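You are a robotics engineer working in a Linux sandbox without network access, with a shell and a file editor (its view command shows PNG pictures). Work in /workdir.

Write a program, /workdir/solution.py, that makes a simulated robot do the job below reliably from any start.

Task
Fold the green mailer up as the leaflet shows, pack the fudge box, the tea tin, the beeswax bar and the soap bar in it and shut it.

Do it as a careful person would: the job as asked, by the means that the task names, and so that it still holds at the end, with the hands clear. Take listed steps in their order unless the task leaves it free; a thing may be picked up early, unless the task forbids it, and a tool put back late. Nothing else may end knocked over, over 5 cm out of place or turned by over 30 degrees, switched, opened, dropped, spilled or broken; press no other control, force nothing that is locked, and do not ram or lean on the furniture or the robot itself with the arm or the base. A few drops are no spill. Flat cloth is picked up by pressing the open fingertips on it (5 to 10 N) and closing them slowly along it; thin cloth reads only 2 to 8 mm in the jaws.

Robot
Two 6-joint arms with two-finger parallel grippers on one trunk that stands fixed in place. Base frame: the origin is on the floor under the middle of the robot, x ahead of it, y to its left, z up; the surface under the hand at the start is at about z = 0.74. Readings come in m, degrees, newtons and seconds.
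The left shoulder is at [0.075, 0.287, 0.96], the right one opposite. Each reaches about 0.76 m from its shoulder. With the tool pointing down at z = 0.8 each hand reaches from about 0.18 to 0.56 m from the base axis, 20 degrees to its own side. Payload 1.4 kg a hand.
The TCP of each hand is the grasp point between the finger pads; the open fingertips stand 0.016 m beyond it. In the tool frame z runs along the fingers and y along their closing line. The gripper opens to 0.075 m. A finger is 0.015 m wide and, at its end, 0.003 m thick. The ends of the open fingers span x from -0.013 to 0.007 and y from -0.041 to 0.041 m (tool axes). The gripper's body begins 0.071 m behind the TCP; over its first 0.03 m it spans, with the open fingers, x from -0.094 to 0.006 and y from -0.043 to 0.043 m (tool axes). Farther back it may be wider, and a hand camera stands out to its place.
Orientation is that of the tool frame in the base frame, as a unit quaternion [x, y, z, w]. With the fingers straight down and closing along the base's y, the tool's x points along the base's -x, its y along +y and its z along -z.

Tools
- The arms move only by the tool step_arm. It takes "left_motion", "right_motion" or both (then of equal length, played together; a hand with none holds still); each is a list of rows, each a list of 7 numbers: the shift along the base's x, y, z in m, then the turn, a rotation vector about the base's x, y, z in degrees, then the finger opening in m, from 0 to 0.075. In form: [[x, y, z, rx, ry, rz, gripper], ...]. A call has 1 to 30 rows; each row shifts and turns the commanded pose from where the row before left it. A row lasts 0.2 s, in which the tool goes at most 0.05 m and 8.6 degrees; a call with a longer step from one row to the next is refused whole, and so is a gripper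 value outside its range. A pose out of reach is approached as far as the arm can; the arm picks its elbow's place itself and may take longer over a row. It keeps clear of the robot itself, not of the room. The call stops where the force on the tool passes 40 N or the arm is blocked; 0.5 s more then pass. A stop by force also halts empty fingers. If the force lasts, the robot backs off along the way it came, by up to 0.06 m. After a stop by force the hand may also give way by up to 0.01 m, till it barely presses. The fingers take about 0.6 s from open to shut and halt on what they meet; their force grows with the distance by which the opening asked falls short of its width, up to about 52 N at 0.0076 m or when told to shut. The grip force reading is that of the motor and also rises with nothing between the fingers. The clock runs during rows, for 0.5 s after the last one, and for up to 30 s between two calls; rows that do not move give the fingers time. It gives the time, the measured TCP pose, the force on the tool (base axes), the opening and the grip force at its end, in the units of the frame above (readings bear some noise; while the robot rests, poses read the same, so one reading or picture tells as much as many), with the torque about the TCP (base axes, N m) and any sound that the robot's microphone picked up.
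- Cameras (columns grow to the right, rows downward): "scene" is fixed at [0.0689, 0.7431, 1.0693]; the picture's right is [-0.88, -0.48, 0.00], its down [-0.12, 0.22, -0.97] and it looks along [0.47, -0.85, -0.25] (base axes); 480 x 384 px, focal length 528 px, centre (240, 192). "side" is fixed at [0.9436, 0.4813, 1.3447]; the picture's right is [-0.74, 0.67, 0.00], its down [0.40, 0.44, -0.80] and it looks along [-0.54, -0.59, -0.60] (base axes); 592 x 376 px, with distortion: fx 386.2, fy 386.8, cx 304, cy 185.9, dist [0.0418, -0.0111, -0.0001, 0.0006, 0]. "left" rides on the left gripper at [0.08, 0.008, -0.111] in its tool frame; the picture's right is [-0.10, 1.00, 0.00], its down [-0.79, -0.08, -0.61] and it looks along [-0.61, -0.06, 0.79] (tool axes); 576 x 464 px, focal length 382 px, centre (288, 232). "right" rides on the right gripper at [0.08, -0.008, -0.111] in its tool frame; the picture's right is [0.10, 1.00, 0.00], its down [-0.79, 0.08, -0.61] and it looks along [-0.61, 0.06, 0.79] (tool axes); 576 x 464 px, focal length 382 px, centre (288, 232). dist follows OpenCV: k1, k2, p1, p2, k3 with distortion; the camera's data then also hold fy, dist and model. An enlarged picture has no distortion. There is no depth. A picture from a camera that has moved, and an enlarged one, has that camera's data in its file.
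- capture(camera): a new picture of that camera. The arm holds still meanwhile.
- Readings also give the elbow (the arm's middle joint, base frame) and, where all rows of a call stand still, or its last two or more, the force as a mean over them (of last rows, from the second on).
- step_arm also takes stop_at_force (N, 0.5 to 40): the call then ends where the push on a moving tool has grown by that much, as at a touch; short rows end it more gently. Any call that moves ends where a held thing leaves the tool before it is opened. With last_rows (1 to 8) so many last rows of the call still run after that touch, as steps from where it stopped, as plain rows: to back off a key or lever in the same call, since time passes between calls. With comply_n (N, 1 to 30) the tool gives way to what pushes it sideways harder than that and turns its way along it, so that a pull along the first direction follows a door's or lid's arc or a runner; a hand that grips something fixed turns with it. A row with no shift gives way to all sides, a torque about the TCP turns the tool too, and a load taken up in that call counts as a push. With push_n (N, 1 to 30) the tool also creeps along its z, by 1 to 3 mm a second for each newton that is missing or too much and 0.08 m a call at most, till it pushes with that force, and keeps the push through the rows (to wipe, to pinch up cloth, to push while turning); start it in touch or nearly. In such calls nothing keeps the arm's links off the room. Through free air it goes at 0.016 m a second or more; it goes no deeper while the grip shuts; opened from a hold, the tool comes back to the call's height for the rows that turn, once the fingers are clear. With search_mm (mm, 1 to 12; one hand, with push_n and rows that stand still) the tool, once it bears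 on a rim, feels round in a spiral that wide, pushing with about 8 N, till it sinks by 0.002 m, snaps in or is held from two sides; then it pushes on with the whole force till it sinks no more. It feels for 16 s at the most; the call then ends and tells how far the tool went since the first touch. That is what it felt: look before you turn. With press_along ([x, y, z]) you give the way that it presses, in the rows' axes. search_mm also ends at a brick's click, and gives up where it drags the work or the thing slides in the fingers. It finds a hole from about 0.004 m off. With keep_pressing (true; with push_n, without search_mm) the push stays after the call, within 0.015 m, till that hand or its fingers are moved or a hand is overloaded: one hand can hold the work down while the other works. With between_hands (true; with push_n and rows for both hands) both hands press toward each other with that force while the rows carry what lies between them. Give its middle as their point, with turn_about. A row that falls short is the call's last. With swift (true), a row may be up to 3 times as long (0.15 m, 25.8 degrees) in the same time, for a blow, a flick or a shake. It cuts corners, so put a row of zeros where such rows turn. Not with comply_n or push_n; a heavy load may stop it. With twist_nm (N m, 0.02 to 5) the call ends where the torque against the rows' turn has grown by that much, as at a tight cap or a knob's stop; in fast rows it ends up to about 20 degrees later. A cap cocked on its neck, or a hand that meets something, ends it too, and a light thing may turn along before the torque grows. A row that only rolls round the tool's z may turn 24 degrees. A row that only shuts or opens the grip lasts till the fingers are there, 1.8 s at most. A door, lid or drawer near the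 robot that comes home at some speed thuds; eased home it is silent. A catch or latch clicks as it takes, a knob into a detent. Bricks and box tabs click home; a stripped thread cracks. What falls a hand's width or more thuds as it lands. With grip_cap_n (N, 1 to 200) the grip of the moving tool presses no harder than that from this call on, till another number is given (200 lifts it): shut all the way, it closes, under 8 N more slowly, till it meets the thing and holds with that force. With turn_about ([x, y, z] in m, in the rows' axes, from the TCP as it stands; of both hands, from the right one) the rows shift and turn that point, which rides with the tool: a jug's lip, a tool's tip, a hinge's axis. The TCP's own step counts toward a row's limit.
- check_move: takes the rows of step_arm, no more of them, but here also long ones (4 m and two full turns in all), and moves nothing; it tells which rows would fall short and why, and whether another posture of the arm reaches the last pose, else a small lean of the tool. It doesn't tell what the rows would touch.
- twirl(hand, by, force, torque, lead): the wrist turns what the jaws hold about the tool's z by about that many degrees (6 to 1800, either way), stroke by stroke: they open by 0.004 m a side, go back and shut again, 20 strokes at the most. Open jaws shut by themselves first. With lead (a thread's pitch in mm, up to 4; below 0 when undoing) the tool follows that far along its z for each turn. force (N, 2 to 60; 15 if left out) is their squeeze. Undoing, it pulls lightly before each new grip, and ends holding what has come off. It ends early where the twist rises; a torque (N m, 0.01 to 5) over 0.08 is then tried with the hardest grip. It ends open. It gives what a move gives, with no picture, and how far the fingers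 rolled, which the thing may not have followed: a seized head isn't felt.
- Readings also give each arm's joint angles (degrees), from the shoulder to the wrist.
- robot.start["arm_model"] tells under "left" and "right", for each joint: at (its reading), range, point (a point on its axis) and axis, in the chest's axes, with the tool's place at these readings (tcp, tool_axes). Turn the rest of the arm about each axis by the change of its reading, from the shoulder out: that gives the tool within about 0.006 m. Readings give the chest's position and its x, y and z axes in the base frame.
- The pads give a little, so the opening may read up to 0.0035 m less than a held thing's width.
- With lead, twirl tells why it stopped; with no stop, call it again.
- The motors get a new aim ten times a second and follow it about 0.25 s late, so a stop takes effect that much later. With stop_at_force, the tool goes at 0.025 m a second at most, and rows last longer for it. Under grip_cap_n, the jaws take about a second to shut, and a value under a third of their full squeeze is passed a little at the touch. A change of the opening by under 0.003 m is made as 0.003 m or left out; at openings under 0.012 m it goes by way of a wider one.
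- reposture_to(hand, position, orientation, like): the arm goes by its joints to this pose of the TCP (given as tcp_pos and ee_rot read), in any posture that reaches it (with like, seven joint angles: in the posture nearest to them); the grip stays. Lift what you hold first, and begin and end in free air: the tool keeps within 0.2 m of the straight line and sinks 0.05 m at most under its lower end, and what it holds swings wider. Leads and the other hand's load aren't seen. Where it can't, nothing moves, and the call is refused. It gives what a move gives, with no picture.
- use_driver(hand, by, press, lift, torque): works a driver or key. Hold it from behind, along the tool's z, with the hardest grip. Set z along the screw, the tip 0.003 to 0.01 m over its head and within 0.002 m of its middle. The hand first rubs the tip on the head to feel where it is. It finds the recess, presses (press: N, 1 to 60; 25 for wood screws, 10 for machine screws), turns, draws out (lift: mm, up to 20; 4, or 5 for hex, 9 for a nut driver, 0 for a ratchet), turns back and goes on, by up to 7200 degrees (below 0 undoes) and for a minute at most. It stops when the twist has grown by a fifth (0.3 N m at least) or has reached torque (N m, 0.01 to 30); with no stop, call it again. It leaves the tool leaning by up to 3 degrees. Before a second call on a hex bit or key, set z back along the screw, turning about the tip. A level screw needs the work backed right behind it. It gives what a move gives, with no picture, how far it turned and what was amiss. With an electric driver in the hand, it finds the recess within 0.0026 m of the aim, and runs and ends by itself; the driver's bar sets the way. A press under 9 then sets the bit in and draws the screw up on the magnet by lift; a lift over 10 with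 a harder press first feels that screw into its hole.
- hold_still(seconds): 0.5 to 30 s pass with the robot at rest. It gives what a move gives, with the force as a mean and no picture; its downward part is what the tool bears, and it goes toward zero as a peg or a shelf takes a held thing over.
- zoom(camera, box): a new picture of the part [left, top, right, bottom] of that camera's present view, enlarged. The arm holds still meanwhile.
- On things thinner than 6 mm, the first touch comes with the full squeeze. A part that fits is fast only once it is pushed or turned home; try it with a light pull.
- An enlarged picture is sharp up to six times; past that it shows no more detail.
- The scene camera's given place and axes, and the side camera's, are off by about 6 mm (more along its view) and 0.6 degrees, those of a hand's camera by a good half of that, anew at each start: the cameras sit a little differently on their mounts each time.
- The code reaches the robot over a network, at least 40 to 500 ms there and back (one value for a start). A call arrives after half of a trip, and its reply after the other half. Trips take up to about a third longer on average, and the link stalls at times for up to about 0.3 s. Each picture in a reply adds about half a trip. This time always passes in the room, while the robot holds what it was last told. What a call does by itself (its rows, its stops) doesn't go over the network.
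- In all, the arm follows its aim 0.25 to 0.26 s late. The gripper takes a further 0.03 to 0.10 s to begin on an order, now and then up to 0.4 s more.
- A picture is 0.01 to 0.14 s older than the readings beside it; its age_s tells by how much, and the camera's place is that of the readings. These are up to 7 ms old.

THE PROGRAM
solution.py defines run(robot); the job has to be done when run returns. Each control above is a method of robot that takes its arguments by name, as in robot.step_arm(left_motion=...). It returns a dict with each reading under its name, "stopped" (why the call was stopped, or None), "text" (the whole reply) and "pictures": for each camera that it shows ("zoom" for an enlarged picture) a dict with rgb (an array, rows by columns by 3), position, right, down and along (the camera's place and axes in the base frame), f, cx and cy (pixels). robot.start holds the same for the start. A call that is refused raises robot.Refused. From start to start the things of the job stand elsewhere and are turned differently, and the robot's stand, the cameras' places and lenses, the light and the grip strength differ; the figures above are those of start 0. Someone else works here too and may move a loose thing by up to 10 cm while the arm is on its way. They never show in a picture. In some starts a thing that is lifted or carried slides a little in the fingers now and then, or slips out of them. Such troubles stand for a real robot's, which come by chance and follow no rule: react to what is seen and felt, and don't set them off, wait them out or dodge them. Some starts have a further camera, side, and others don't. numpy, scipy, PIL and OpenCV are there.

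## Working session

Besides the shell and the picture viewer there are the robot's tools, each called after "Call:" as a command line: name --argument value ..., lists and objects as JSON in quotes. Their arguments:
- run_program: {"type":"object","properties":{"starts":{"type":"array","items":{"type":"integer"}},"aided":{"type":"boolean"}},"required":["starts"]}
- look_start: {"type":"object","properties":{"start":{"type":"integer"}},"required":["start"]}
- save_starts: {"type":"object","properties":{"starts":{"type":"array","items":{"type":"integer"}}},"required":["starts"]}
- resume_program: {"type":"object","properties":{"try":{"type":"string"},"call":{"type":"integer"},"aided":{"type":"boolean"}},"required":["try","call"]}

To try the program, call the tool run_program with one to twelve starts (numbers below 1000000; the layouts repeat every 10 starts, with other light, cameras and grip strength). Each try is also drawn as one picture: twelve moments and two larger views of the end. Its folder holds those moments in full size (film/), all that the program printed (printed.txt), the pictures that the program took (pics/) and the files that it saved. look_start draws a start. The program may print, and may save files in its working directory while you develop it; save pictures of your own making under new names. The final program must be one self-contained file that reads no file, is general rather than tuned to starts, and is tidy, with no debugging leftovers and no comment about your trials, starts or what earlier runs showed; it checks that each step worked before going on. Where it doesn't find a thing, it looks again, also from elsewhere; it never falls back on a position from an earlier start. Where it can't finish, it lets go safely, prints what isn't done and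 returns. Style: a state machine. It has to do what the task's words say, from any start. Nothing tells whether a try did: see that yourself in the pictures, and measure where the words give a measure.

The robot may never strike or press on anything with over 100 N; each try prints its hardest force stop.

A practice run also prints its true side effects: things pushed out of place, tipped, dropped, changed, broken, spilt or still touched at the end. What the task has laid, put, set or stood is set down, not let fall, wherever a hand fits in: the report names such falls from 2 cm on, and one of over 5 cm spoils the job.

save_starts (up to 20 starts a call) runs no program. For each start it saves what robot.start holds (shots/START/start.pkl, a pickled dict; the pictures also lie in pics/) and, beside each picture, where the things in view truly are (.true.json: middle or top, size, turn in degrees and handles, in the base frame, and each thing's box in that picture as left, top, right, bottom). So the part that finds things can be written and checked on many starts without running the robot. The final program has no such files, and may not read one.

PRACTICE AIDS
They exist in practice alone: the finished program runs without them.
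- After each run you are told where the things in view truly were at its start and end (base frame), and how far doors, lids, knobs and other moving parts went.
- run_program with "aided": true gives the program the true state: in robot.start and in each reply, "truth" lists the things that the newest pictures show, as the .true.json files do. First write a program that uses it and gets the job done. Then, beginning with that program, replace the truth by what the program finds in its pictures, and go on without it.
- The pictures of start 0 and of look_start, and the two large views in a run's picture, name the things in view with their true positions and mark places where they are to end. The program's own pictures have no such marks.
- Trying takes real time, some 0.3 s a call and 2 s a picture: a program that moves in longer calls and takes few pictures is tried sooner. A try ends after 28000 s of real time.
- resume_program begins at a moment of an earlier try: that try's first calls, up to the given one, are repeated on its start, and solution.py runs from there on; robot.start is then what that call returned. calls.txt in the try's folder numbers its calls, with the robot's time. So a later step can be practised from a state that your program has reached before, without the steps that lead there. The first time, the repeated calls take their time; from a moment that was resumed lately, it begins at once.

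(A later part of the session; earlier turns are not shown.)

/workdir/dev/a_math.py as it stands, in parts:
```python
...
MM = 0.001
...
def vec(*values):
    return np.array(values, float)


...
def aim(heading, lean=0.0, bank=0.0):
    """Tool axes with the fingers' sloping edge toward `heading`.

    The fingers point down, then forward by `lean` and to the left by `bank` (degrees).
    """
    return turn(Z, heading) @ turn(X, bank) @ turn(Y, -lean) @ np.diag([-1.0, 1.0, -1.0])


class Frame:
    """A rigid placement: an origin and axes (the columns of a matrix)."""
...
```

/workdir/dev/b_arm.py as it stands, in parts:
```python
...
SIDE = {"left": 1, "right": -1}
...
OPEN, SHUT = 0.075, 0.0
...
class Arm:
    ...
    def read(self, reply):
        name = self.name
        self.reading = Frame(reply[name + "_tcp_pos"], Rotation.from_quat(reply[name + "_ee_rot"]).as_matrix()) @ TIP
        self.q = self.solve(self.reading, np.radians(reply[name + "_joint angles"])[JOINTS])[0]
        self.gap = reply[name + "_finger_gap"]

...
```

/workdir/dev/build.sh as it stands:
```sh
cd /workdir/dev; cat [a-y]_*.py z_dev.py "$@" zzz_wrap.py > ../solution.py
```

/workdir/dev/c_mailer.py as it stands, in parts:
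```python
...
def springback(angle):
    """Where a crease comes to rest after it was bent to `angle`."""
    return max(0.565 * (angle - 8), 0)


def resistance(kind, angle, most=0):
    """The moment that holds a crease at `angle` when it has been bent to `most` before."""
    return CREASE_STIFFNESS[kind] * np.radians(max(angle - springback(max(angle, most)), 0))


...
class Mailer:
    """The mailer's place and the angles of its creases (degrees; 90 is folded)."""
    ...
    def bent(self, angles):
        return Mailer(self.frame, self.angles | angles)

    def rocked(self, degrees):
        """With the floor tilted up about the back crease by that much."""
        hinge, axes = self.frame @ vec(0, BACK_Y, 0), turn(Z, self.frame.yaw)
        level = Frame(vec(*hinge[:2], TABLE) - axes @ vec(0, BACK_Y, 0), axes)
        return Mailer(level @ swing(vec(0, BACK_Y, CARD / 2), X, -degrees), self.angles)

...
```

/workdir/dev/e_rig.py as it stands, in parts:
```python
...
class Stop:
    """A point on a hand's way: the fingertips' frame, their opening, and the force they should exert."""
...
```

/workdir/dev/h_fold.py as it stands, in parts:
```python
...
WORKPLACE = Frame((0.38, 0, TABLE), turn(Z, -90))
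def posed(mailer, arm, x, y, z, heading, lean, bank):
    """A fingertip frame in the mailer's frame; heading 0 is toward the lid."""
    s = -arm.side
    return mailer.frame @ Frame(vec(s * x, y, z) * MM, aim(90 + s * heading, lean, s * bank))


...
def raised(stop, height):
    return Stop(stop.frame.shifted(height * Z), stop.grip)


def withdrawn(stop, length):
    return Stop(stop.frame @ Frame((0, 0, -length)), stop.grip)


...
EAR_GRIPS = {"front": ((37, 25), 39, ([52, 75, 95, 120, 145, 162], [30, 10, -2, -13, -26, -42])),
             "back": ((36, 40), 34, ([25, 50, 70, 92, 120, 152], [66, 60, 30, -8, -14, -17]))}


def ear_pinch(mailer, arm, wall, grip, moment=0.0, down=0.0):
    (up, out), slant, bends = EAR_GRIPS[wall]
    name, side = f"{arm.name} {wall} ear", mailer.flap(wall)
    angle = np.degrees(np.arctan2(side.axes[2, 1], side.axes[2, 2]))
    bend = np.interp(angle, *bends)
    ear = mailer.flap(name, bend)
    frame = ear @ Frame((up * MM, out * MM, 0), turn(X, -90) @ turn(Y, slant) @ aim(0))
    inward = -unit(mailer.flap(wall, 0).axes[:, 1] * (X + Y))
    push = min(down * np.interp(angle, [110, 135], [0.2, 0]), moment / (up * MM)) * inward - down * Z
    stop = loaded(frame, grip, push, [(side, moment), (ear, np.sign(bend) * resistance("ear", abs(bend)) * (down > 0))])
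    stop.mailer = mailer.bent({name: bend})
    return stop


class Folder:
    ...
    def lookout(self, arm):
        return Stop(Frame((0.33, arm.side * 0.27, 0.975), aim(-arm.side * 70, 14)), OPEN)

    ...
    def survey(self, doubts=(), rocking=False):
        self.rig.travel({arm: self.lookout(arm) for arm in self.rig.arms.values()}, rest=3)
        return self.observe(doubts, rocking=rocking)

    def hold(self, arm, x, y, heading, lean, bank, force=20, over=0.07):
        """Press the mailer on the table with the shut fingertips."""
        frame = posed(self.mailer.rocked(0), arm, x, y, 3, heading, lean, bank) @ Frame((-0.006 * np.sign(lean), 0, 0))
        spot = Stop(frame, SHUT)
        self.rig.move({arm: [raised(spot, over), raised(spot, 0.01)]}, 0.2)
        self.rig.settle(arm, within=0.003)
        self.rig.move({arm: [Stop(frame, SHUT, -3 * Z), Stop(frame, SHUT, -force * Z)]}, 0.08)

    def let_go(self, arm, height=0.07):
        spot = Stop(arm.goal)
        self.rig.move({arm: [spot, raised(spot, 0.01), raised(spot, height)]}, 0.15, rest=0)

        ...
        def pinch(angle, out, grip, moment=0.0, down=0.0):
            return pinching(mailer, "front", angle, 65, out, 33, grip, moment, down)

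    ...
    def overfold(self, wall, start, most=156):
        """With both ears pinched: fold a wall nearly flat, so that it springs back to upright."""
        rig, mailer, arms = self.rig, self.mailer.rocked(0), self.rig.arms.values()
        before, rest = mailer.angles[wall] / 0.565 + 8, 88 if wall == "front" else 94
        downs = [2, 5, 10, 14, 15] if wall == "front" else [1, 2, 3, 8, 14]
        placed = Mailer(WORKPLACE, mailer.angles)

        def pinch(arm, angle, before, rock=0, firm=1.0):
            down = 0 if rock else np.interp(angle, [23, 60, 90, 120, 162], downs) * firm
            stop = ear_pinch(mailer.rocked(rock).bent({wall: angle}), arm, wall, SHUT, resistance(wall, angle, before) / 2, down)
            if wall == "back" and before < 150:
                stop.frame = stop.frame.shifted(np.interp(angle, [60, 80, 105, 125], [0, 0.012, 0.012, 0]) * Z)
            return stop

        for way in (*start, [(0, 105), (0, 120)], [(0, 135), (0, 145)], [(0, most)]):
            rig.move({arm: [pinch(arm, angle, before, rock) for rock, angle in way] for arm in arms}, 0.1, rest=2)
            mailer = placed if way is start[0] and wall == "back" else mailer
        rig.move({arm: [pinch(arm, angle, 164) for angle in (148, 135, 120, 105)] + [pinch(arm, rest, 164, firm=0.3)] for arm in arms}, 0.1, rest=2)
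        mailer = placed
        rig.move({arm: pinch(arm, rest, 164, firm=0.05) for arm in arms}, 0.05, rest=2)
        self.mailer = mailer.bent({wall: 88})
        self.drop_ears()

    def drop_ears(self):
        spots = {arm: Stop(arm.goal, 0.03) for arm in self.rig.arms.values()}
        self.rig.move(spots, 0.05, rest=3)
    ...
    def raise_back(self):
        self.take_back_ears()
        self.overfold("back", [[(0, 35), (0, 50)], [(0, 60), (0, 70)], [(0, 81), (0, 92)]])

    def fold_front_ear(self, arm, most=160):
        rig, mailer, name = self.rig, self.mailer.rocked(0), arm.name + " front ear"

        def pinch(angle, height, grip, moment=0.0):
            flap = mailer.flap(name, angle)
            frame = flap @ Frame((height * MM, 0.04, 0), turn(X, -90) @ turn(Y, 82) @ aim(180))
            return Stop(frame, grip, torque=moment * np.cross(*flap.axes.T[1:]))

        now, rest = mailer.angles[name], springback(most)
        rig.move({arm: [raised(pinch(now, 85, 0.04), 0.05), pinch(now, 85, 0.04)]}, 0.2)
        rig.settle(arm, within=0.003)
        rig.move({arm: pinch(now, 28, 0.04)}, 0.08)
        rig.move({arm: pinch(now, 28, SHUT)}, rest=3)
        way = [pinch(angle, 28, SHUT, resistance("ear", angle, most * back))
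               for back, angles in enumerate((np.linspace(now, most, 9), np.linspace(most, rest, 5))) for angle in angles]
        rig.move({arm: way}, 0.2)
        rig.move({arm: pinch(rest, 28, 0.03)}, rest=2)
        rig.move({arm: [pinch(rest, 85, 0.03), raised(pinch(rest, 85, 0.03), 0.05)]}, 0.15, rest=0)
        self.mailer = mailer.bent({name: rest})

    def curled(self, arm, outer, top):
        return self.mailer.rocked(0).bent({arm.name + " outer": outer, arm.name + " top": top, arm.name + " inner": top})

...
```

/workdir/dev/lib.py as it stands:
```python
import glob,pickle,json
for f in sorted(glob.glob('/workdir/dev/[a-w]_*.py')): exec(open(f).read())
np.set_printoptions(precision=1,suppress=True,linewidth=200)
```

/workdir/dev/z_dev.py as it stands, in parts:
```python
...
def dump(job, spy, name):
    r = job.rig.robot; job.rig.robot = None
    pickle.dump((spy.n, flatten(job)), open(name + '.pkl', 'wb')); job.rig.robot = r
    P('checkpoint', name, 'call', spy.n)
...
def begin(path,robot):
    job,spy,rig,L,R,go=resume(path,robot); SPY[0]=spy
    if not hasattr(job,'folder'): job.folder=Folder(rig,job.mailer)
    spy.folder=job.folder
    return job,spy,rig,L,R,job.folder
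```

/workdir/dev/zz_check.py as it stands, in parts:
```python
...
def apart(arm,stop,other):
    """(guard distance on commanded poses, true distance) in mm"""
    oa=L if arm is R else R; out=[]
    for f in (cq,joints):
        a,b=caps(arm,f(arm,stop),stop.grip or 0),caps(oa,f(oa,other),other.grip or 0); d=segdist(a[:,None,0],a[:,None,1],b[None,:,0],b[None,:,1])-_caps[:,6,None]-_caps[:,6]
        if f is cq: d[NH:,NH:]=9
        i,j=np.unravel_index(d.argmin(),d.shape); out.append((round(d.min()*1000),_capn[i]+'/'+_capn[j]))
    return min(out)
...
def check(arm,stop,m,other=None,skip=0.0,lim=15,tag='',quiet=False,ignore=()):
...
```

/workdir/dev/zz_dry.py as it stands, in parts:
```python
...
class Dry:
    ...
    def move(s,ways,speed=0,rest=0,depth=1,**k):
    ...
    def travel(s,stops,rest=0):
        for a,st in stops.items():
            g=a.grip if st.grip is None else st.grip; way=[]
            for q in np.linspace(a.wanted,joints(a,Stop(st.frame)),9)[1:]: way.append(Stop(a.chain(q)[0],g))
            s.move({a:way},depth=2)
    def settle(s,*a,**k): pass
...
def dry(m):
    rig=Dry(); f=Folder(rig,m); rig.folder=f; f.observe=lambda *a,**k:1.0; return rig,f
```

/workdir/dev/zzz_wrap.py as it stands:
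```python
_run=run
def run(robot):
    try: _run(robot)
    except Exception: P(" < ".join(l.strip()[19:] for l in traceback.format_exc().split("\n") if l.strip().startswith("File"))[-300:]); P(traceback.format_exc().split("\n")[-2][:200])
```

```bash
cd /workdir/dev; python3 - <<'E'
s=open('h_fold.py').read()
new='''    def fold_back_ear(self, arm, most=145):
        """Push a back ear round with the shut fingertips; the lid leaves no room for a pinch."""
        rig, mailer, name = self.rig, self.mailer.rocked(0), arm.name + " back ear"

        def push(angle, off=0.0, before=0):
            flap, lean, bank = mailer.flap(name, angle), *(np.interp(angle, [20, 55, 90, 140], v) for v in ([-42, -36, -21, 10], [-2, 12, 33, 30]))
            frame = Frame(flap @ vec(0.024, 0.047, -0.006 - off), posed(mailer, arm, 0, 0, 0, -60, lean, bank).axes)
            stop = Stop(frame, SHUT, (off == 0) * resistance("ear", angle, before) / 0.047 * flap.axes[:, 2])
            stop.mailer = mailer.bent({name: angle})
            return stop

        now, rest = mailer.angles[name], springback(most)
        rig.travel({arm: raised(withdrawn(push(now, 0.015), 0.06), 0.03)})
        rig.move({arm: withdrawn(push(now, 0.012), 0.04)}, 0.15, rest=2)
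        rig.settle(arm, within=0.003)
        rig.move({arm: push(now, 0.008)}, 0.08)
        for angles in np.linspace(now, most, 9).reshape(3, 3):
            rig.move({arm: [push(angle, before=55) for angle in angles]}, 0.1)
        rig.move({arm: [push(angle, before=most) for angle in np.linspace(most, rest, 5)] + [push(rest - 5, 0.01)]}, 0.1)
        rig.move({arm: raised(withdrawn(push(rest - 5, 0.012), 0.06), 0.05)}, 0.15, rest=0)
        self.mailer = mailer.bent({name: rest})

    def curled('''
s=s.replace("    def curled(",new)
s=s.replace('''def ear_pinch(mailer, arm, wall, grip, moment=0.0, down=0.0):''','''def ear_pinch(mailer, arm, wall, grip, moment=0.0, down=0.0, bend=None):''')
s=s.replace("    bend = np.interp(angle, *bends)\n","    bend = np.interp(angle, *bends) if bend is None else bend\n")
s=s.replace('''        rig.move({arm: pinch(arm, rest, 164, firm=0.05) for arm in arms}, 0.05, rest=2)
        self.mailer = mailer.bent({wall: 88})
''','''        rig.move({arm: pinch(arm, rest, 164, firm=0.05) for arm in arms}, 0.05, rest=2)
        self.mailer = mailer.bent({wall: 88})
        if wall == "back":
            rig.move({arm: [ear_pinch(mailer.bent({wall: 78}), arm, wall, SHUT, bend=bend) for bend in (10, 35, 60, 30)] for arm in arms}, 0.12)
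            self.mailer = mailer.bent({wall: 84, "left back ear": 28, "right back ear": 28})
''')
s=s.replace('''"back": ((36, 40), 34,''','''"back": ((38, 41), 31,''')
open('h_fold.py','w').write(s)
E
cat > /tmp/c2.py <<'E'
exec(open('/workdir/dev/zz_dry.py').read())
rig,f=dry(Mailer(WORKPLACE,{'front':88,'back':22}))
f.raise_back()
f.survey()
f.hold(L,110,0,90,35,0)
f.fold_front_ear(R,145)
f.fold_back_ear(R)
E
sh /workdir/dry | grep -v 'overfold.* l\|ears.* l' | tail -24
```

```text
overfold:204 r  [1]0:right back ear/finger
overfold:204 r table 17@1 [0]2:right back ear/finger,9:right wing/finger [1]1:right back ear/finger,7:right wing/finger
overfold:204 r slack 8@1 table 18@0 [0]2:right back ear/finger,9:right wing/finger [1]0:right back ear/finger,9:right wing/finger
overfold:204 r slack 6@1 ,9:right wing/finger ,9:right wing/finger
overfold:204 r slack 5@0 table 15@0 ,5:right front ear/finger,9:right wing/finger
overfold:206 r slack 5@0 table 5@4 ,9:right wing/finger ,9:right wing/finger ,9:right wing/finger ,9:right wing/finger ,7:right wing/finger
overfold:208 r table 5@0 ,7:right wing/finger
overfold:211 r table 6@0 ,8:right wing/finger   ,9:right wing/finger
drop_ears:217 r [0]5:right wing/finger
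hold:85 l [1]5:left wing/j5
hold:87 l [0]-3:left wing/j5,8:left back ear/rail,10:left outer/finger [1]-3:left wing/j5,8:left back ear/rail,10:left outer/finger
fold_front_ear:237 r slack 9@0
fold_front_ear:239 r slack 9@0
fold_front_ear:240 r slack 9@0 
fold_front_ear:243 r slack 9@0 other 24@8  [1]3:right front ear/finger [3]-5:right wing/j5 [4]-15:lid/j5,-14:right wing/j5,-14:tuck/l4 [5]-31:tuck/j5,-19:lid/j5,-1:right wing/rail [6]-30:tuck/j5,-27:lid/j5,-1:right wing/rail [7]-16:lid/j5,-16:tuck/j5 [10]-15:l
fold_front_ear:244 r [0]-21:tuck/j5,-19:lid/j5,-15:right wing/j5
fold_front_ear:245 r [0]-16:tuck/j5,0:lid/rail,2:right wing/rail [1]5:tuck/rail,10:lid/rail
fold_back_ear:260 r slack 1@7 [0]4:lid/rail,6:right wing/finger,7:tuck/rail [1]1:right wing/finger [2]1:right wing/finger [3]5:right wing/finger [4]9:right wing/finger
fold_back_ear:261 r slack 5@0
fold_back_ear:263 r slack 13@0 table 19@0 [0]1:right wing/cam
fold_back_ear:265 r table 19@0 [0]4:right back ear/finger,4:right wing/cam [1]4:right back ear/finger [2]6:right back ear/finger,7:right wing/rail
fold_back_ear:265 r [0]5:right back ear/finger [1]5:right back ear/finger [2]5:right back ear/finger,9:right front ear/finger
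fold_back_ear:265 r [0]4:right back ear/finger [1]4:right wing/rail,5:right back ear/finger,6:right front ear/rail [2]2:right wing/rail,6:right back ear/finger,8:right front ear/rail
fold_back_ear:266 r [0]2:right wing/rail,6:right back ear/finger,8:right front ear/rail [1]5:right back ear/finger,5:right wing/rail,6:right front ear/rail [2]4:right back ear/finger [3]5:right back ear/finger [4]5:right back ear/finger
```

```bash
cat >> /workdir/dev/zz_check.py <<'E'
def anneal(f,x0,step,n=400,seed=0):
    rng=np.random.default_rng(seed); x=np.array(x0,float); s=f(x); step=np.array(step,float)
    for k in range(n):
        y=x+rng.normal(0,1,len(x))*step*(1.1-k/n)*(rng.random(len(x))<max(.35,1.5/len(x))); t=f(y)
        if t>s: x,s=y,t
    return round(s,1),[int(round(v)) for v in x]
def softmin(v,T=4): v=np.array(v,float); return v.min()-T*np.log(np.exp(-(v-v.min())/T).sum())
E
cat > /tmp/c6.py <<'E'
exec(open('/workdir/dev/zz_check.py').read())
import sys
wall=sys.argv[1]; name=f'right {wall} ear'
m=Mailer(WORKPLACE,{'front':87,'back':83,'right front ear':-8,'right back ear':77})
K={'back':[25,85,145],'front':[-8,70,145]}[wall]
def push(e,hd,lean,bank,r=26,d=47):
    mm=m.bent({name:e}); fl=mm.flap(name)
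    return mm,Stop(Frame(fl@vec(r*MM,d*MM,-.0065),m.frame.axes@aim(90+hd,lean,bank)),0,resistance('ear',e)/(d*MM)*fl.axes[:,2])
def score(x,show=False):
    x=x.reshape(3,3); v=[]
    for e in np.linspace(K[0],K[2],5):
        mm,st=push(e,*[np.interp(e,K,x[:,j]) for j in range(3)]); sl,body,table,od,near=check(R,st,mm,skip=.016,lim=30,quiet=not show,tag=round(e))
        v+=[sl,body,table]+[d*(3 if p==name else 1) for d,p,n in near]
    return softmin(v)-.01*np.abs(np.diff(x,axis=0)).sum()
for x0 in {'back':([-60,-40,5,-60,-21,36,-60,20,25],[0,0,50,0,27,50,0,43,12],[-30,-22,41,-30,-2,50,-30,34,16]),'front':([0,30,20,0,10,40,0,-10,45],[30,30,10,30,30,30,45,30,30],[-45,10,30,-45,-20,30,-45,-35,20])}[wall]:
    s,x=anneal(score,x0,[12,8,8]*3,n=350); print(s,x); score(np.array(x,float),True)
E
cd /tmp; time (python3 c6.py back > o1 & python3 c6.py front > o2; wait); cat o1 o2 | sed 's/other   99//; s/right //g' | cut -c1-170
```

```text
6.0 [-60, -39, 7, -69, -24, 38, -61, 15, 32]
25         slack    28 body  230 table   20   3:back ear/finger 18:wing/cam 25:inner/finger 25:top/finger 26:outer/finger
55         slack    49 body  175 table   24   5:back ear/finger 16:wing/rail 29:inner/finger 29:outer/finger
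85         slack    37 body  118 table   25   8:back ear/finger 23:inner/rail
115        slack    30 body  109 table   58   7:back ear/finger 19:front ear/rail 24:wing/rail 26:front/rail
145        slack    22 body  115 table   64   8:back ear/finger 16:wing/rail 19:front/rail 27:front ear/rail 29:lid/rail
9.9 [-4, -12, 52, -11, 22, 54, -10, 41, 35]
25         slack    25 body  175 table   22   5:back ear/finger 27:wing/rail 30:outer/finger
55         slack    36 body  106 table   36   6:back ear/finger 25:wing/rail
85         slack    31 body   66 table   31   8:back ear/finger 23:front ear/cam 28:inner/rail
115        slack    28 body   63 table   40   12:back ear/finger 23:wing/finger 27:front ear/rail
145        slack    31 body   72 table   29   11:back ear/finger 20:front/stalk 22:front ear/rail 25:wing/finger 28:lid/rail
7.8 [-20, -23, 44, -23, 11, 57, -22, 36, 28]
25         slack    27 body  180 table   16   5:back ear/finger 22:wing/rail 28:outer/finger 30:top/finger
55         slack    38 body  110 table   33   5:back ear/finger 27:wing/rail
85         slack    32 body   69 table   30   9:back ear/finger 26:front ear/cam 27:inner/rail 29:top/rail
115        slack    30 body   65 table   47   10:back ear/finger 17:wing/rail 23:front ear/rail
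145        slack    39 body   75 table   45   9:back ear/finger 19:front/cam 19:lid/rail 19:wing/rail 22:front ear/rail 30:back/finger
-1.4 [-53, -1, 24, -52, -11, 46, -31, -11, 47]
-8         slack    21 body   22 table   72   0:front ear/finger
30         slack    21 body   37 table   52   6:front ear/finger
68         slack    23 body   41 table   32   10:front ear/finger
107        slack    31 body   50 table   31   7:front ear/finger 15:back ear/finger 28:inner/rail
145        slack    36 body   34 table   30   3:front ear/finger 10:back ear/finger 13:front/finger 23:wing/rail 27:inner/rail 30:top/rail
-3.8 [28, 25, 33, 29, 40, 29, 44, 34, 27]
-8         slack    31 body   10 table   53   0:front ear/finger
30         slack    30 body   25 table   48   0:front ear/finger
68         slack    28 body   36 table   34   6:front ear/finger
107        slack    37 body   58 table   41   9:front ear/finger 14:back ear/finger 20:wing/rail 29:front/finger
145        slack    42 body   40 table   48   2:front ear/finger 14:front/finger 19:wing/rail 25:lid/rail 29:back ear/rail
3.5 [-80, -1, 29, -69, -21, 23, -63, -32, 20]
-8         slack    11 body   41 table   66   3:front ear/finger
30         slack    21 body   74 table   56   6:front ear/finger
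68         slack    35 body  105 table   43   6:front ear/finger
107        slack    39 body  119 table   33   7:front ear/finger 16:back ear/finger 30:outer/finger
145        slack    40 body  106 table   23   4:front ear/finger 12:back ear/finger 16:front/finger 19:wing/j5 20:inner/rail 25:top/finger 27:floor/finger 27:outer/finger
real	0m32.950s
user	1m4.564s
sys	0m0.116s
```

```bash
cd /workdir/dev; python3 - <<'E'
s=open('h_fold.py').read()
old=s[s.index("    def fold_front_ear("):s.index("    def curled(")]
new='''    def fold_ear(self, arm, wall, most=145):
        """Push an ear round with the shut fingertips, so far that it stays turned in."""
        rig, mailer, name = self.rig, self.mailer.rocked(0), f"{arm.name} {wall} ear"
        angles, attitudes = EAR_PUSHES[wall]

        def push(angle, off=0.0, before=0):
            flap, attitude = mailer.flap(name, angle), [np.interp(angle, angles, v) for v in zip(*attitudes)]
            frame = Frame(flap @ vec(0.026, 0.047, -0.006 - off), posed(mailer, arm, 0, 0, 0, *attitude).axes)
            stop = Stop(frame, SHUT, (off == 0) * resistance("ear", angle, before) / 0.047 * flap.axes[:, 2])
            stop.mailer = mailer.bent({name: angle})
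            return stop

        now, rest = mailer.angles[name], springback(most)
        rig.travel({arm: raised(withdrawn(push(now, 0.015), 0.06), 0.03)})
        rig.move({arm: withdrawn(push(now, 0.012), 0.04)}, 0.15, rest=2)
        rig.settle(arm, within=0.003)
        rig.move({arm: push(now, 0.008)}, 0.08)
        for part in np.linspace(now, most, 9).reshape(3, 3):
            rig.move({arm: [push(angle, before=now / 0.565 + 8) for angle in part]}, 0.1)
        rig.move({arm: [push(angle, before=most) for angle in np.linspace(most, rest, 5)] + [push(rest - 5, 0.01)]}, 0.1)
        rig.move({arm: raised(withdrawn(push(rest - 5, 0.012), 0.06), 0.05)}, 0.15, rest=0)
        self.mailer = mailer.bent({name: rest})

'''
s=s.replace(old,new)
s=s.replace('''def ear_pinch(''','''# The hand's heading, lean and bank while it pushes an ear, by the ear's angle.
EAR_PUSHES = {"front": ([-8, 70, 145], [(-72, 0, 30), (-69, -21, 23), (-63, -32, 20)]),
              "back": ([25, 85, 145], [(-4, -12, 52), (-11, 22, 54), (-10, 41, 35)])}


def ear_pinch(''',1)
open('h_fold.py','w').write(s)
E
cat > /tmp/c6.py <<'E'
exec(open('/workdir/dev/zz_check.py').read())
m=Mailer(WORKPLACE,{'front':87,'back':83,'right front ear':-8,'right back ear':77,'left back ear':77,'left front ear':77})
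W=[]
for wall,(K,A) in EAR_PUSHES.items():
    for e,a in zip(K[1:],A[1:]):
        fl=m.flap(f'right {wall} ear',e); W.append(Stop(Frame(fl@vec(.026,.047,-.0065),posed(m,R,0,0,0,*a).axes),0,resistance('ear',e)/.047*fl.axes[:,2]))
def score(x,show=False):
    u,v,hd,lean,bank=x; st=Stop(posed(m,L,u,v,3,hd,lean,bank),0,-18*Z)
    sl,body,table,od,near=check(L,st,m,skip=.02,lim=35,quiet=not show,ignore=('floor',))
    tilt=np.degrees(np.arccos(-st.frame.axes[2,2])); o=[apart(L,st,w) for w in W]
    if show: print(o,tilt)
    return softmin([sl,body,table]+[d for d,p,n in near]+[d-15 for d,_ in o])-.3*tilt-.05*abs(u-30)
for x0 in ([50,0,0,22,15],[50,0,60,25,-10],[50,0,-60,0,25],[30,0,90,25,-15]):
    s,x=anneal(score,x0,[15,10,20,8,8],n=300); print(s,x); score(x,True)
E
python3 /tmp/c6.py
```

```text
7.9 [30, -15, -2, 16, 9]
           slack    61 body   22 table   63 other   99  20:left front ear/rail 20:lid/rail 21:left wing/rail 22:front/rail 28:left back ear/rail 28:tuck/j5 30:back/finger
[(114, 'rail/cam'), (66, 'rail/fing'), (111, 'rail/fing'), (36, 'j5/rail')] 18.29972780059082
6.0 [43, 10, 90, 24, -9]
           slack    57 body  105 table   58 other   99  18:front/rail 22:tuck/j5 23:left front ear/rail 23:lid/j5 26:back/rail 30:left wing/rail 31:left back ear/rail
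[(100, 'railend/cam'), (78, 'railend/fing'), (117, 'railend/fing'), (36, 'railend/rail')] 25.538181142597388
4.6 [42, -34, -48, 3, 2]
           slack    33 body   73 table   75 other   99  11:front/rail 12:lid/rail 14:left back ear/finger 16:left front ear/rail 17:tuck/j5 22:back/rail 22:left wing/rail
[(48, 'cam/cam'), (33, 'cam/cam'), (92, 'cam/cam'), (30, 'cam/cam')] 3.605044191944706
5.8 [38, 13, 91, 26, -11]
           slack    55 body  100 table   52 other   99  19:front/rail 23:left front ear/rail 23:lid/rail 25:back/rail 25:tuck/j5 30:left wing/rail 33:left back ear/rail
[(100, 'railend/cam'), (77, 'railend/fing'), (117, 'railend/fing'), (35, 'railend/rail')] 28.081285163277837
```

```bash
cd /workdir/dev; python3 - <<'E'
s=open('h_fold.py').read()
s=s.replace('''    def curled(''','''    def fold_ears(self, arm):
        other = self.rig.other(arm)
        self.hold(other, 38, 8, 90, 25, -10, 18, 0.1)
        for wall in ("back", "front"):
            self.fold_ear(arm, wall)
        self.rig.travel({arm: self.lookout(arm)})
        self.let_go(other, 0.1)

    def curled(''')
s=s.replace("self.rig.move({arm: [raised(spot, over), raised(spot, 0.01)]}, 0.2)","self.rig.travel({arm: raised(spot, over)})\n        self.rig.move({arm: raised(spot, 0.01)}, 0.15)")
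open('h_fold.py','w').write(s)
E
cat > /tmp/c2.py <<'E'
exec(open('/workdir/dev/zz_dry.py').read())
rig,f=dry(Mailer(WORKPLACE,{'front':88,'back':83,'right back ear':28,'left back ear':28}))
f.fold_ears(R); f.survey()
E
sh /workdir/dry | cut -c1-200
cat > e6.py <<'E'
EARS=[f'{h} {w} ear' for h in SIDE for w in ('front','back')]
def run(robot):
    job,spy,rig,L,R,f=begin('052*/g',robot)
    f.raise_back()
    f.survey(('back',)); dump(job,spy,'b')
    f.fold_ears(R); f.survey(EARS[2:]); dump(job,spy,'r')
    f.fold_ears(L); f.survey(EARS[:2]); dump(job,spy,'e')
E
sh build.sh e6.py
```

```text
hold:93 l [0]10:floor/finger [1]10:floor/finger
fold_ear:247 r slack 14@7
fold_ear:252 r [0]3:right back ear/finger [1]3:right back ear/finger [2]4:right back ear/finger
fold_ear:252 r [0]5:right back ear/finger [1]6:right back ear/finger [2]8:right back ear/finger
fold_ear:252 r other 27@2 [0]9:right back ear/finger [2]8:right back ear/finger
fold_ear:253 r other 27@0 [0]8:right back ear/finger [2]9:right back ear/finger [3]7:right back ear/finger [4]5:right back ear/finger
fold_ear:247 r slack 14@7
fold_ear:248 r slack 9@0
fold_ear:250 r slack 9@0 [0]8:right front ear/finger
fold_ear:252 r slack 12@0 [0]2:right front ear/finger [1]4:right front ear/finger [2]5:right front ear/finger
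fold_ear:252 r [0]4:right front ear/finger [1]4:right front ear/finger [2]4:right front ear/finger
fold_ear:252 r [0]5:right front ear/finger [1]4:right front ear/finger [2]2:right front ear/finger
fold_ear:253 r [0]2:right front ear/finger [1]3:right front ear/finger [2]5:right front ear/finger [3]4:right front ear/finger [4]4:right front ear/finger
let_go:97 l [0]10:floor/finger
```

Call:
resume_program --try "052_start0" --call 158 --aided true

```text
start 0: the program ran to its end; ended at 488 s after 86 calls; force stops 0; side effects: none; picture: runs/057_start0/film.png
truly, at the start (base frame, m): green mailer middle [0.453, 0.0, 0.741], turned -147.0 degrees; fudge box middle [0.4, 0.282, 0.749], turned -10.0 degrees; green mailer inside top [0.455, -0.003, 0.743], turned -147.0 degrees; tea tin middle [0.587, 0.245, 0.749], turned 179.0 degrees; beeswax bar middle [0.386, -0.454, 0.748], turned -100.0 degrees; soap bar middle [0.293, -0.324, 0.749], turned 179.0 degrees; green mailer right back ear middle [0.393, -0.154, 0.741], turned to 0.0 degrees (shut 90.0, open 0.0); green mailer right lid wing middle [0.459, -0.23, 0.741], turned to 0.0 degrees (shut 90.0, open 0.0); green mailer right inner wall middle [0.278, -0.114, 0.741], turned to 0.0 degrees (shut 90.0, open 0.0); green mailer right wall top middle [0.306, -0.095, 0.741], turned to 0.0 degrees (shut 90.0, open 0.0); green mailer right front ear middle [0.287, 0.007, 0.741], turned to -0.0 degrees (shut 90.0, open 0.0); green mailer right outer wall middle [0.335, -0.076, 0.741], turned to 0.0 degrees (shut 90.0, open 0.0); green mailer front wall middle [0.399, 0.082, 0.741], turned to 0.0 degrees (shut 90.0, open 0.0); green mailer back wall middle [0.506, -0.082, 0.741], turned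 to -0.0 degrees (shut 90.0, open 0.0); green mailer lid middle [0.559, -0.162, 0.741], turned to 0.0 degrees (shut 90.0, open 0.0); green mailer tuck flap middle [0.61, -0.24, 0.741], turned to -0.0 degrees (shut 90.0, open 0.0)
truly, at the end (base frame, m): green mailer middle [0.381, -0.006, 0.741], turned -91.0 degrees; fudge box middle [0.4, 0.282, 0.749], turned -10.0 degrees; green mailer inside top [0.385, -0.006, 0.743], turned -91.0 degrees; tea tin middle [0.587, 0.245, 0.749], turned 179.0 degrees; beeswax bar middle [0.386, -0.454, 0.748], turned -100.0 degrees; soap bar middle [0.289, -0.339, 0.749], turned 159.0 degrees; green mailer right inner wall middle [0.375, -0.215, 0.742], turned to -0.0 degrees (shut 90.0, open 0.0); green mailer right lid wing middle [0.496, -0.129, 0.86], turned to 0.0 degrees (shut 90.0, open 0.0); green mailer left inner wall middle [0.386, 0.203, 0.742], turned to 0.0 degrees (shut 90.0, open 0.0); green mailer right front ear middle [0.33, -0.109, 0.78], turned to 91.2 degrees (shut 90.0, open 0.0); green mailer right wall top middle [0.376, -0.181, 0.742], turned to -0.0 degrees (shut 90.0, open 0.0); green mailer left lid wing middle [0.502, 0.112, 0.86], turned to 0.1 degrees (shut 90.0, open 0.0); green mailer left front ear middle [0.335, 0.1, 0.78], turned to 91.2 degrees (shut 90.0, open 0.0); green mailer left wall top middle [0.385, 0.169, 0.742], turned to 0.0 degrees (shut 90.0, open 0.0); green mailer right back ear middle [0.434, -0.13, 0.779], turned to 53.6 degrees (shut 90.0, open 0.0); green mailer right outer wall middle [0.377, -0.146, 0.742], turned to 0.0 degrees (shut 90.0, open 0.0)
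truly, parts that move: green mailer right back ear turns from 90 (shut) to 0 (open) degrees: 0 at the start, -17.2 to 108.4 on the way, 53.6 at the end; green mailer right lid wing turns from 90 (shut) to 0 (open) degrees: 0 at the start, 0 to 0 on the way, 0 at the end; green mailer right inner wall turns from 90 (shut) to 0 (open) degrees: 0 at the start, 0 to 0 on the way, -0 at the end; green mailer right wall top turns from 90 (shut) to 0 (open) degrees: 0 at the start, 0 to 0 on the way, -0 at the end; green mailer right front ear turns from 90 (shut) to 0 (open) degrees: -0 at the start, -7.3 to 172 on the way, 91.2 at the end; green mailer right outer wall turns from 90 (shut) to 0 (open) degrees: 0 at the start, 0 to 0.5 on the way, 0 at the end; green mailer front wall turns from 90 (shut) to 0 (open) degrees: 0 at the start, 0 to 89 on the way, 70.8 at the end; green mailer back wall turns from 90 (shut) to 0 (open) degrees: -0 at the start, -0 to 77.8 on the way, 66.7 at the end
```

```bash
/workdir/log | cut -c1-230
```

```text
/workdir/runs/057_start0
[159] travel lr [386, -34, 742] -89.0  
[160] l at [-147.8   95.6   24.7] miss [-2.  -1.4 -0.6] r0 g60.1 ; r at [147.5 100.7  29.2] miss [1.6 3.7 3.9] r1 g60.1 [386, -34, 742] -89.0  
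[165] l at [-146.1   97.4   13.3] miss [-2.3  0.5  0. ] r0 g59.8 P [ 0.1  0.2 -3.2] ; r at [145.1  98.   17.2] miss [1.2 1.  3.9] r0 g59.8 P [-0.3  0.  -4. ] [386, -34, 742] -89.0  
[166] l at [-136.9   99.9   13.8] miss [-3.1  2.9  0.4] r1 g60.3 P [ 3.   0.1 -1.7] ; r at [131.1  97.7  18.4] miss [-2.7  0.8  1.2] r1 g60.3 P [-2.2  0.1 -0.9] [386, -32, 742] -89.0  
[167] l at [-125.7   85.6   43.2] miss [ 0.6 -0.   1.3] r1 g60.1 P [ 2.7  0.3 -0.5] ; r at [125.1  82.5  44.6] miss [-1.3 -3.  -1.1] r1 g60.1 P [-2.2  0.1  0.4] [383, -34, 743] -89.0 2 Rback ear=32 Lback ear=32
[168] l at [-104.3   79.    62.1] miss [5.5 0.5 2.4] r1 g60.1 P [ 1.3  0.2 -0.3] ; r at [104.8  74.4  62. ] miss [-5.1 -4.  -1.7] r1 g60.1 P [-0.9  0.2  1. ] [384, -33, 742] -89.0  Rback ear=57 Lback ear=60 back=22
[169] l at [-116.3   80.1   56.7] miss [ 7.4 -0.1  1.4] r1 g13.9 P [ 0.5  0.2 -0. ] ; r at [116.5  76.9  62.9] miss [-7.3 -3.3  3.6] r1 g13.9 P [-0.6  0.  -0. ] [384, -37, 744] -89.0 1 Rback ear=72 Lback ear=68 back=22
[170] l at [-126.    87.5   46.9] miss [-4.  -0.4 -3.9] r2 g13.9 P [ 0.9 -0.1  0. ] ; r at [126.5  87.   46.2] miss [ 4.5 -1.  -4.4] r1 g13.9 P [-0.4 -0.3  0.7] [387, -34, 743] -89.0 1 Rback ear=54 Lback ear=56
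[171] l at [-120.7   87.7   50.1] miss [ 1.2 -0.2 -0.6] r0 g2.1 ; r at [120.8  86.8  51.6] miss [-1.2 -1.2  0.9] r1 g2.1 [388, -35, 745] -89.0 2 Rback ear=65 Lback ear=66 back=22
[172] l at [-124.7   63.5   53. ] miss [ 1.1 -0.2 -0.4] r1 g2.1 P [ 0.   0.1 -1.8] ; r at [124.5  61.1  50.9] miss [-1.3 -2.7 -2.5] r1 g2.1 P [ 0.6 -0.4 -1.1] [387, -35, 741] -90.0  Rback ear=60 Lback ear=60
[173] l at [-166.4   50.1   46.6] miss [ 3.2 -3.5 -3.5] r1 g2.1 P [-2.  -0.7 -0.9] ; r at [110.4  46.8  47.1] miss [-1.5 -3.6 -3.1] r1 g2.1 P [ 2.1 -1.7 -0.6] [375, -7, 742] -90.0 1 Rback ear=30 Lback ear=30
[174] l at [-171.    63.2   45.7] miss [ 3.6 -1.1 -5.9] r1 g2.1 P [-2.5 -0.8 -1.6] ; r at [115.9  57.7  46.6] miss [-1.3 -3.2 -5. ] r1 g2.1 P [ 1.8 -1.  -1.5] [377, -7, 744] -90.0 2 Rback ear=-10 Lback ear=-9
[175] l at [-172.    43.    42.2] miss [ 1.9 -6.4 -0.1] r2 g2.1 P [ 0.9  1.1 -9. ] ; r at [113.2  37.9  42.1] miss [-3.  -8.2 -0.2] r1 g2.1 P [-0.3 -0.2 -8.1] [368, -6, 742] -91.0  Rback ear=-15 Lback ear=-14
[176] l at [-170.9   32.8   36.3] miss [ 2.7 -2.4  3.7] r3 g2.1 P [  1.    3.3 -14.7] ; r at [113.6  26.1  35.9] miss [-2.  -6.   3.2] r1 g2.1 P [ -2.5   3.  -15.4] [372, -6, 741] -91.0  Rback ear=-16 Lback ear=-14
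[177] l at [-170.7   31.4   37.5] miss [2.8 1.6 9.8] r4 g5.3 P [  1.1   4.4 -17. ] ; r at [113.2  24.3  35.7] miss [-2.2 -2.4  7.9] r3 g5.0 P [ -2.3   4.4 -17. ] [372, -6, 741] -91.0  Rback ear=-17 Lback ear=-17
[178] l at [-170.9   59.2   40.6] miss [ 3.6 -4.1  0.9] r1 g2.1 P [-0.7  0.4 -1.3] ; r at [114.8  55.9  41.5] miss [-2.3 -3.9  1.7] r2 g2.1 P [ 1.1 -0.1 -1.6] [375, -7, 742] -90.0  Rback ear=-8 Lback ear=-9
[179] l at [-171.3   62.3   40.7] miss [ 3.3 -1.   0.9] r1 g2.1 P [-0.3  0.7 -0.7] ; r at [115.3  56.4  41.6] miss [-1.8 -3.4  1.9] r2 g2.1 P [ 0.8  0.1 -0.8] [377, -7, 742] -91.0  Rback ear=-8 Lback ear=-8
[180] l at [-140.3   57.1   44.1] miss [0.5 2.8 1.3] r1 g2.1 ; r at [140.4  54.5  46.3] miss [-0.4  0.2  3.4] r1 g2.1 [381, -6, 743] -91.0 1 Rback ear=29 Lback ear=30
[181] l at [-140.4   57.1   44.1] miss [0.4 2.8 1.2] r1 g30.0 ; r at [141.6  54.3  45.1] miss [ 0.8 -0.1  2.2] r1 g30.0 [380, -6, 741] -91.0  Rback ear=16 Lback ear=18
[182] l at [-179.7   42.   116.2] miss [-1.8  3.2  3.6] r0 g30.0 ; r at [178.7  37.1 113.3] miss [ 0.8 -1.6  0.7] r0 g30.0 [380, -6, 741] -91.0  Rback ear=15 Lback ear=18
[183] travel lr [380, -6, 741] -91.0  Rfront ear=-7 Lfront ear=-8 Rback ear=15
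see [382.4  -0.6 740.3] -91.3 tilt 0.0 sh 0.53 front=88 back=78 Lfront ear=0(-8) Lback ear=18 Rfront ear=-0(-7) Rback ear=16(15) 0.5s
checkpoint b call 185
[186] travel l [380, -6, 741] -91.0  back=78 front=88 Lback ear=18 Lfront ear=-8
[187] l at [-34.7   8.1  15.4] miss [-2.2  0.5 -0.1] r1 g0.0 [380, -6, 741] -91.0  back=78 front=88 Lback ear=18 Lfront ear=-8
[188] l at [-36.3   4.7   6.9] miss [-3.6 -2.3  1.6] r1 g0.0 P [  1.3   1.  -20.5] [380, -6, 741] -91.0  back=78 front=88 Lback ear=18 Lfront ear=-8
[189] travel r [380, -6, 741] -91.0  back=78 front=88 Rback ear=15 Lback ear=18 Lfront ear=-8
[190] r at [189.7  81.2  50.3] miss [ 2.9 -0.9  0.2] r0 g0.0 [380, -6, 741] -91.0  Rback ear=15 back=78 front=88 Lback ear=18 Lfront ear=-8
[192] r at [155.3  70.9  26.7] miss [ 1.  -1.2 -0.2] r0 g0.0 [380, -6, 741] -91.0  Rback ear=15 back=78 front=88 Lback ear=18 Lfront ear=-8
[193] r at [136.4  33.5  36.5] miss [-4.6 -7.9  3.1] r2 g0.0 P [-1.  -0.3 -0.4] [380, -6, 741] -91.0  Rback ear=59 back=78 front=88 Rfront ear=-7 Lback ear=18
[194] r at [94.1 21.9 47.3] miss [-11.6  -3.7  10.5] r4 g0.0 P [-3.   2.6 -2. ] [380, -6, 741] -91.0  Rback ear=108 back=74 front=88 Rfront ear=-7 Lback ear=18 Lfront ear=-8
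[195] r at [54.2 63.6 63.3] miss [-16.   22.6  29.5] r7 g0.0 P [ 0.1  0.5 -0.7] [380, -6, 741] -91.0  Rback ear=72 back=61 front=88 Lback ear=18 Lfront ear=-8
[196] r at [134.   28.6  33.6] miss [-0.8 -4.3 -1.7] r0 g0.0 [380, -6, 741] -91.0  Rback ear=30 back=72 front=88 Rfront ear=-7 Lback ear=18 Lfront ear=-8
[197] r at [179.2   9.  119.1] miss [-0.9 -1.5 -0.5] r0 g0.0 [380, -6, 741] -91.0  back=72 front=88 Lback ear=18 Lfront ear=-8 Rback ear=54
[198] travel r [380, -6, 741] -91.0  back=72 front=88 Lback ear=18 Rfront ear=-7 Lfront ear=-8
[199] r at [ 160.5 -106.4   60.2] miss [ 0.7 -2.9 -1.5] r1 g0.0 [380, -6, 741] -91.0  Rfront ear=-7 back=72 front=88 Lback ear=18 Lfront ear=-8
[203] r at [152.5 -81.1  26.4] miss [ 0.2  0.3 -0.6] r0 g0.0 [380, -6, 741] -91.0  Rfront ear=-6 back=72 front=88 Lback ear=18 Lfront ear=-8
[204] r at [143.  -41.   30.3] miss [-3.7  3.4  2.1] r1 g0.0 P [1.2 0.1 2.7] [380, -6, 741] -91.0  Rfront ear=46 front=89 back=72 Rback ear=54 Lback ear=18 Lfront ear=-8
[205] r at [ 99.5 -19.6  36.5] miss [-11.3   0.7   7.6] r3 g0.0 P [ 0.9 -0.7  1.3] [380, -6, 741] -91.0  Rfront ear=106 Rback ear=54 back=72 front=85 Lback ear=18 Lfront ear=-8
[206] r at [ 62.5 -63.3  30.8] miss [ -7.7 -27.8   2.3] r6 g0.0 P [ 0.7 -0.7  0.4] [380, -6, 741] -91.0  Rfront ear=172 front=68 back=72 Lback ear=18 Lfront ear=-8 Rback ear=54
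[207] r at [134.3 -25.5  28.3] miss [-0.5  1.9 -0.5] r0 g0.0 [380, -6, 741] -91.0  Rfront ear=91 Rback ear=54 back=72 front=70 Lback ear=18 Lfront ear=-8
[208] r at [165.1 -39.8 128.7] miss [ 0.2  0.6 -1.5] r0 g0.0 [380, -6, 741] -91.0  back=72 front=70 Lback ear=18 Rfront ear=91 Lfront ear=-8 Rback ear=54
[209] travel r [380, -6, 741] -91.0  back=72 front=70 Lback ear=18 Lfront ear=-8 Rfront ear=91
[210] l at [-32.6   7.9 107.6] miss [0.1 0.8 2.3] r0 g0.0 [380, -6, 741] -91.0  back=72 front=70 Lback ear=18 Lfront ear=-8 Rfront ear=91
[211] travel lr [380, -6, 741] -91.0  Lfront ear=-8 Rfront ear=91 Rback ear=54
see [382.4  -1.3 740.4] -91.4 tilt 0.1 sh 0.61 front=70 back=73 Lfront ear=-8(-8) Lback ear=17 Rfront ear=92(91) Rback ear=55(54) Rwing=-3(0) 0.7s
checkpoint r call 213
[214] travel r [380, -6, 741] -91.0  back=72 Rfront ear=91 Rback ear=54 front=70
[215] r at [30.5  9.  17.8] miss [-2.1  1.5  2.3] r1 g0.0 [380, -6, 741] -91.0  back=72 Rfront ear=91 front=70 Rback ear=54
[217] r at [32.6  7.2  9.5] miss [-0.1 -0.3  4. ] r1 g0.0 P [ -1.5   1.5 -21.4] [380, -6, 741] -91.0  back=72 Rfront ear=91 front=70 Rback ear=54
[218] travel l [380, -6, 741] -91.0  back=72 Rfront ear=91 front=70 Rback ear=54 Lback ear=18
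[219] l at [-191.2   82.7   49.8] miss [-4.3 -0.8  0.4] r0 g0.0 [380, -6, 741] -91.0  Lback ear=18 back=72 Rfront ear=91 front=70 Rback ear=54
[222] l at [-154.3   75.4   26.6] miss [0.1 1.7 0.2] r0 g0.0 [380, -6, 741] -91.0  Lback ear=18 back=72 Rfront ear=91 front=70 Rback ear=54
[223] l at [-136.    40.8   39.4] miss [ 4.6 -3.   3.9] r2 g0.0 P [ 0.8 -0.4 -0.4] [380, -6, 741] -91.0  Lback ear=57 back=72 Rfront ear=91 front=70 Rback ear=54
[224] l at [-91.1  26.7  51.2] miss [14.4 -2.  11.1] r4 g0.0 P [-0.2  0.3 -0.2] [380, -6, 741] -91.0  Lback ear=111 back=72 Rfront ear=91 front=70 Rback ear=54 Lfront ear=-8
[225] l at [-54.   68.   65.9] miss [16.1 24.3 30.2] r7 g0.0 P [-1.1 -0.2  0.1] [380, -6, 741] -91.0  Lback ear=71 back=61 Rfront ear=91 front=70 Rback ear=54
[226] l at [-132.5   36.2   37.5] miss [ 2.3  0.4 -0.4] r1 g0.0 [380, -6, 741] -91.0  Lback ear=28 back=67 Rfront ear=91 front=70 Rback ear=54 Lfront ear=-8
[227] l at [-179.2   16.1  125.4] miss [0.9 2.6 3.2] r1 g0.0 [380, -6, 741] -91.0  back=67 Rfront ear=91 front=70 Rback ear=54 Lback ear=52
[228] travel l [380, -6, 741] -91.0  back=67 Rfront ear=91 front=70 Rback ear=54 Lfront ear=-8
[229] l at [-153.7 -114.6   51.8] miss [ 1.8  2.6 -0.4] r1 g0.0 [380, -6, 741] -91.0  Lfront ear=-8 back=67 Rfront ear=91 front=70 Rback ear=54
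[234] l at [-146.6  -93.3   20. ] miss [3.3 1.3 1. ] r1 g0.0 [380, -6, 741] -91.0  Lfront ear=-8 back=67 Rfront ear=91 front=70 Rback ear=54
[235] l at [-145.7  -55.5   35.1] miss [3.2 2.4 2.9] r1 g0.0 P [0.5 1.1 0.3] [380, -6, 741] -91.0  Lfront ear=28 Rfront ear=91 back=67 front=85 Rback ear=54 Lback ear=52
[236] l at [-103.8  -26.3   50.7] miss [9.4 5.1 8.8] r3 g0.0 P [ 1.2 -0.1 -0.1] [380, -6, 741] -91.0  Lfront ear=101 Rfront ear=91 back=67 front=85 Lback ear=52 Rback ear=54
[237] l at [-66.  -70.1  36.1] miss [  4.2 -24.6  -0.6] r5 g0.0 P [ 1.7 -0.7 -1.5] [380, -6, 741] -91.0  Lfront ear=172 front=63 back=67 Rfront ear=91 Rback ear=54 Lback ear=52
[238] l at [-135.   -38.4   39.1] miss [-0.2 -0.7 -0.4] r1 g0.0 [380, -6, 741] -91.0  Lfront ear=91 back=67 Rfront ear=91 front=71 Rback ear=54 Lback ear=52
[239] l at [-163.3  -50.4  141.3] miss [1.6 0.3 0.6] r0 g0.0 [380, -6, 741] -91.0  back=67 Rfront ear=91 front=71 Rback ear=54 Lfront ear=91
[240] travel l [380, -6, 741] -91.0  back=67 Rfront ear=91 front=71 Rback ear=54 Lfront ear=91
[241] r at [ 34.4   6.9 100.1] miss [ 1.7 -0.6 -5.3] r1 g0.0 [381, -6, 741] -91.0  Rfront ear=91 back=67 Rback ear=54 front=71 Lfront ear=91
[242] travel lr [381, -6, 741] -91.0  Rfront ear=91 Lfront ear=91 Rback ear=54
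see [383.2  -2.1 740.2] -91.5 tilt 0.1 sh 0.59 front=71 back=68 Lfront ear=91(91) Lback ear=52 Lwing=-3(0) Rfront ear=92(91) Rback ear=54(54) Rwing=-3(0) 0.7s
checkpoint e call 244
```

```bash
cd /workdir/dev; sed -i 's|(off == 0) \* resistance("ear", angle, before) / 0.047|(off == 0) * 0.4 * resistance("ear", angle, before) / 0.047|' h_fold.py
cat > e6.py <<'E'
EARS=[f'{h} {w} ear' for h in SIDE for w in ('front','back')]
def run(robot):
    job,spy,rig,L,R,f=begin('057*/b',robot)
    f.fold_ears(R); f.survey(EARS[2:]); dump(job,spy,'r')
    f.fold_ears(L); f.survey(EARS[:2]); dump(job,spy,'e')
E
sh build.sh e6.py
```

```text
(no output)
```

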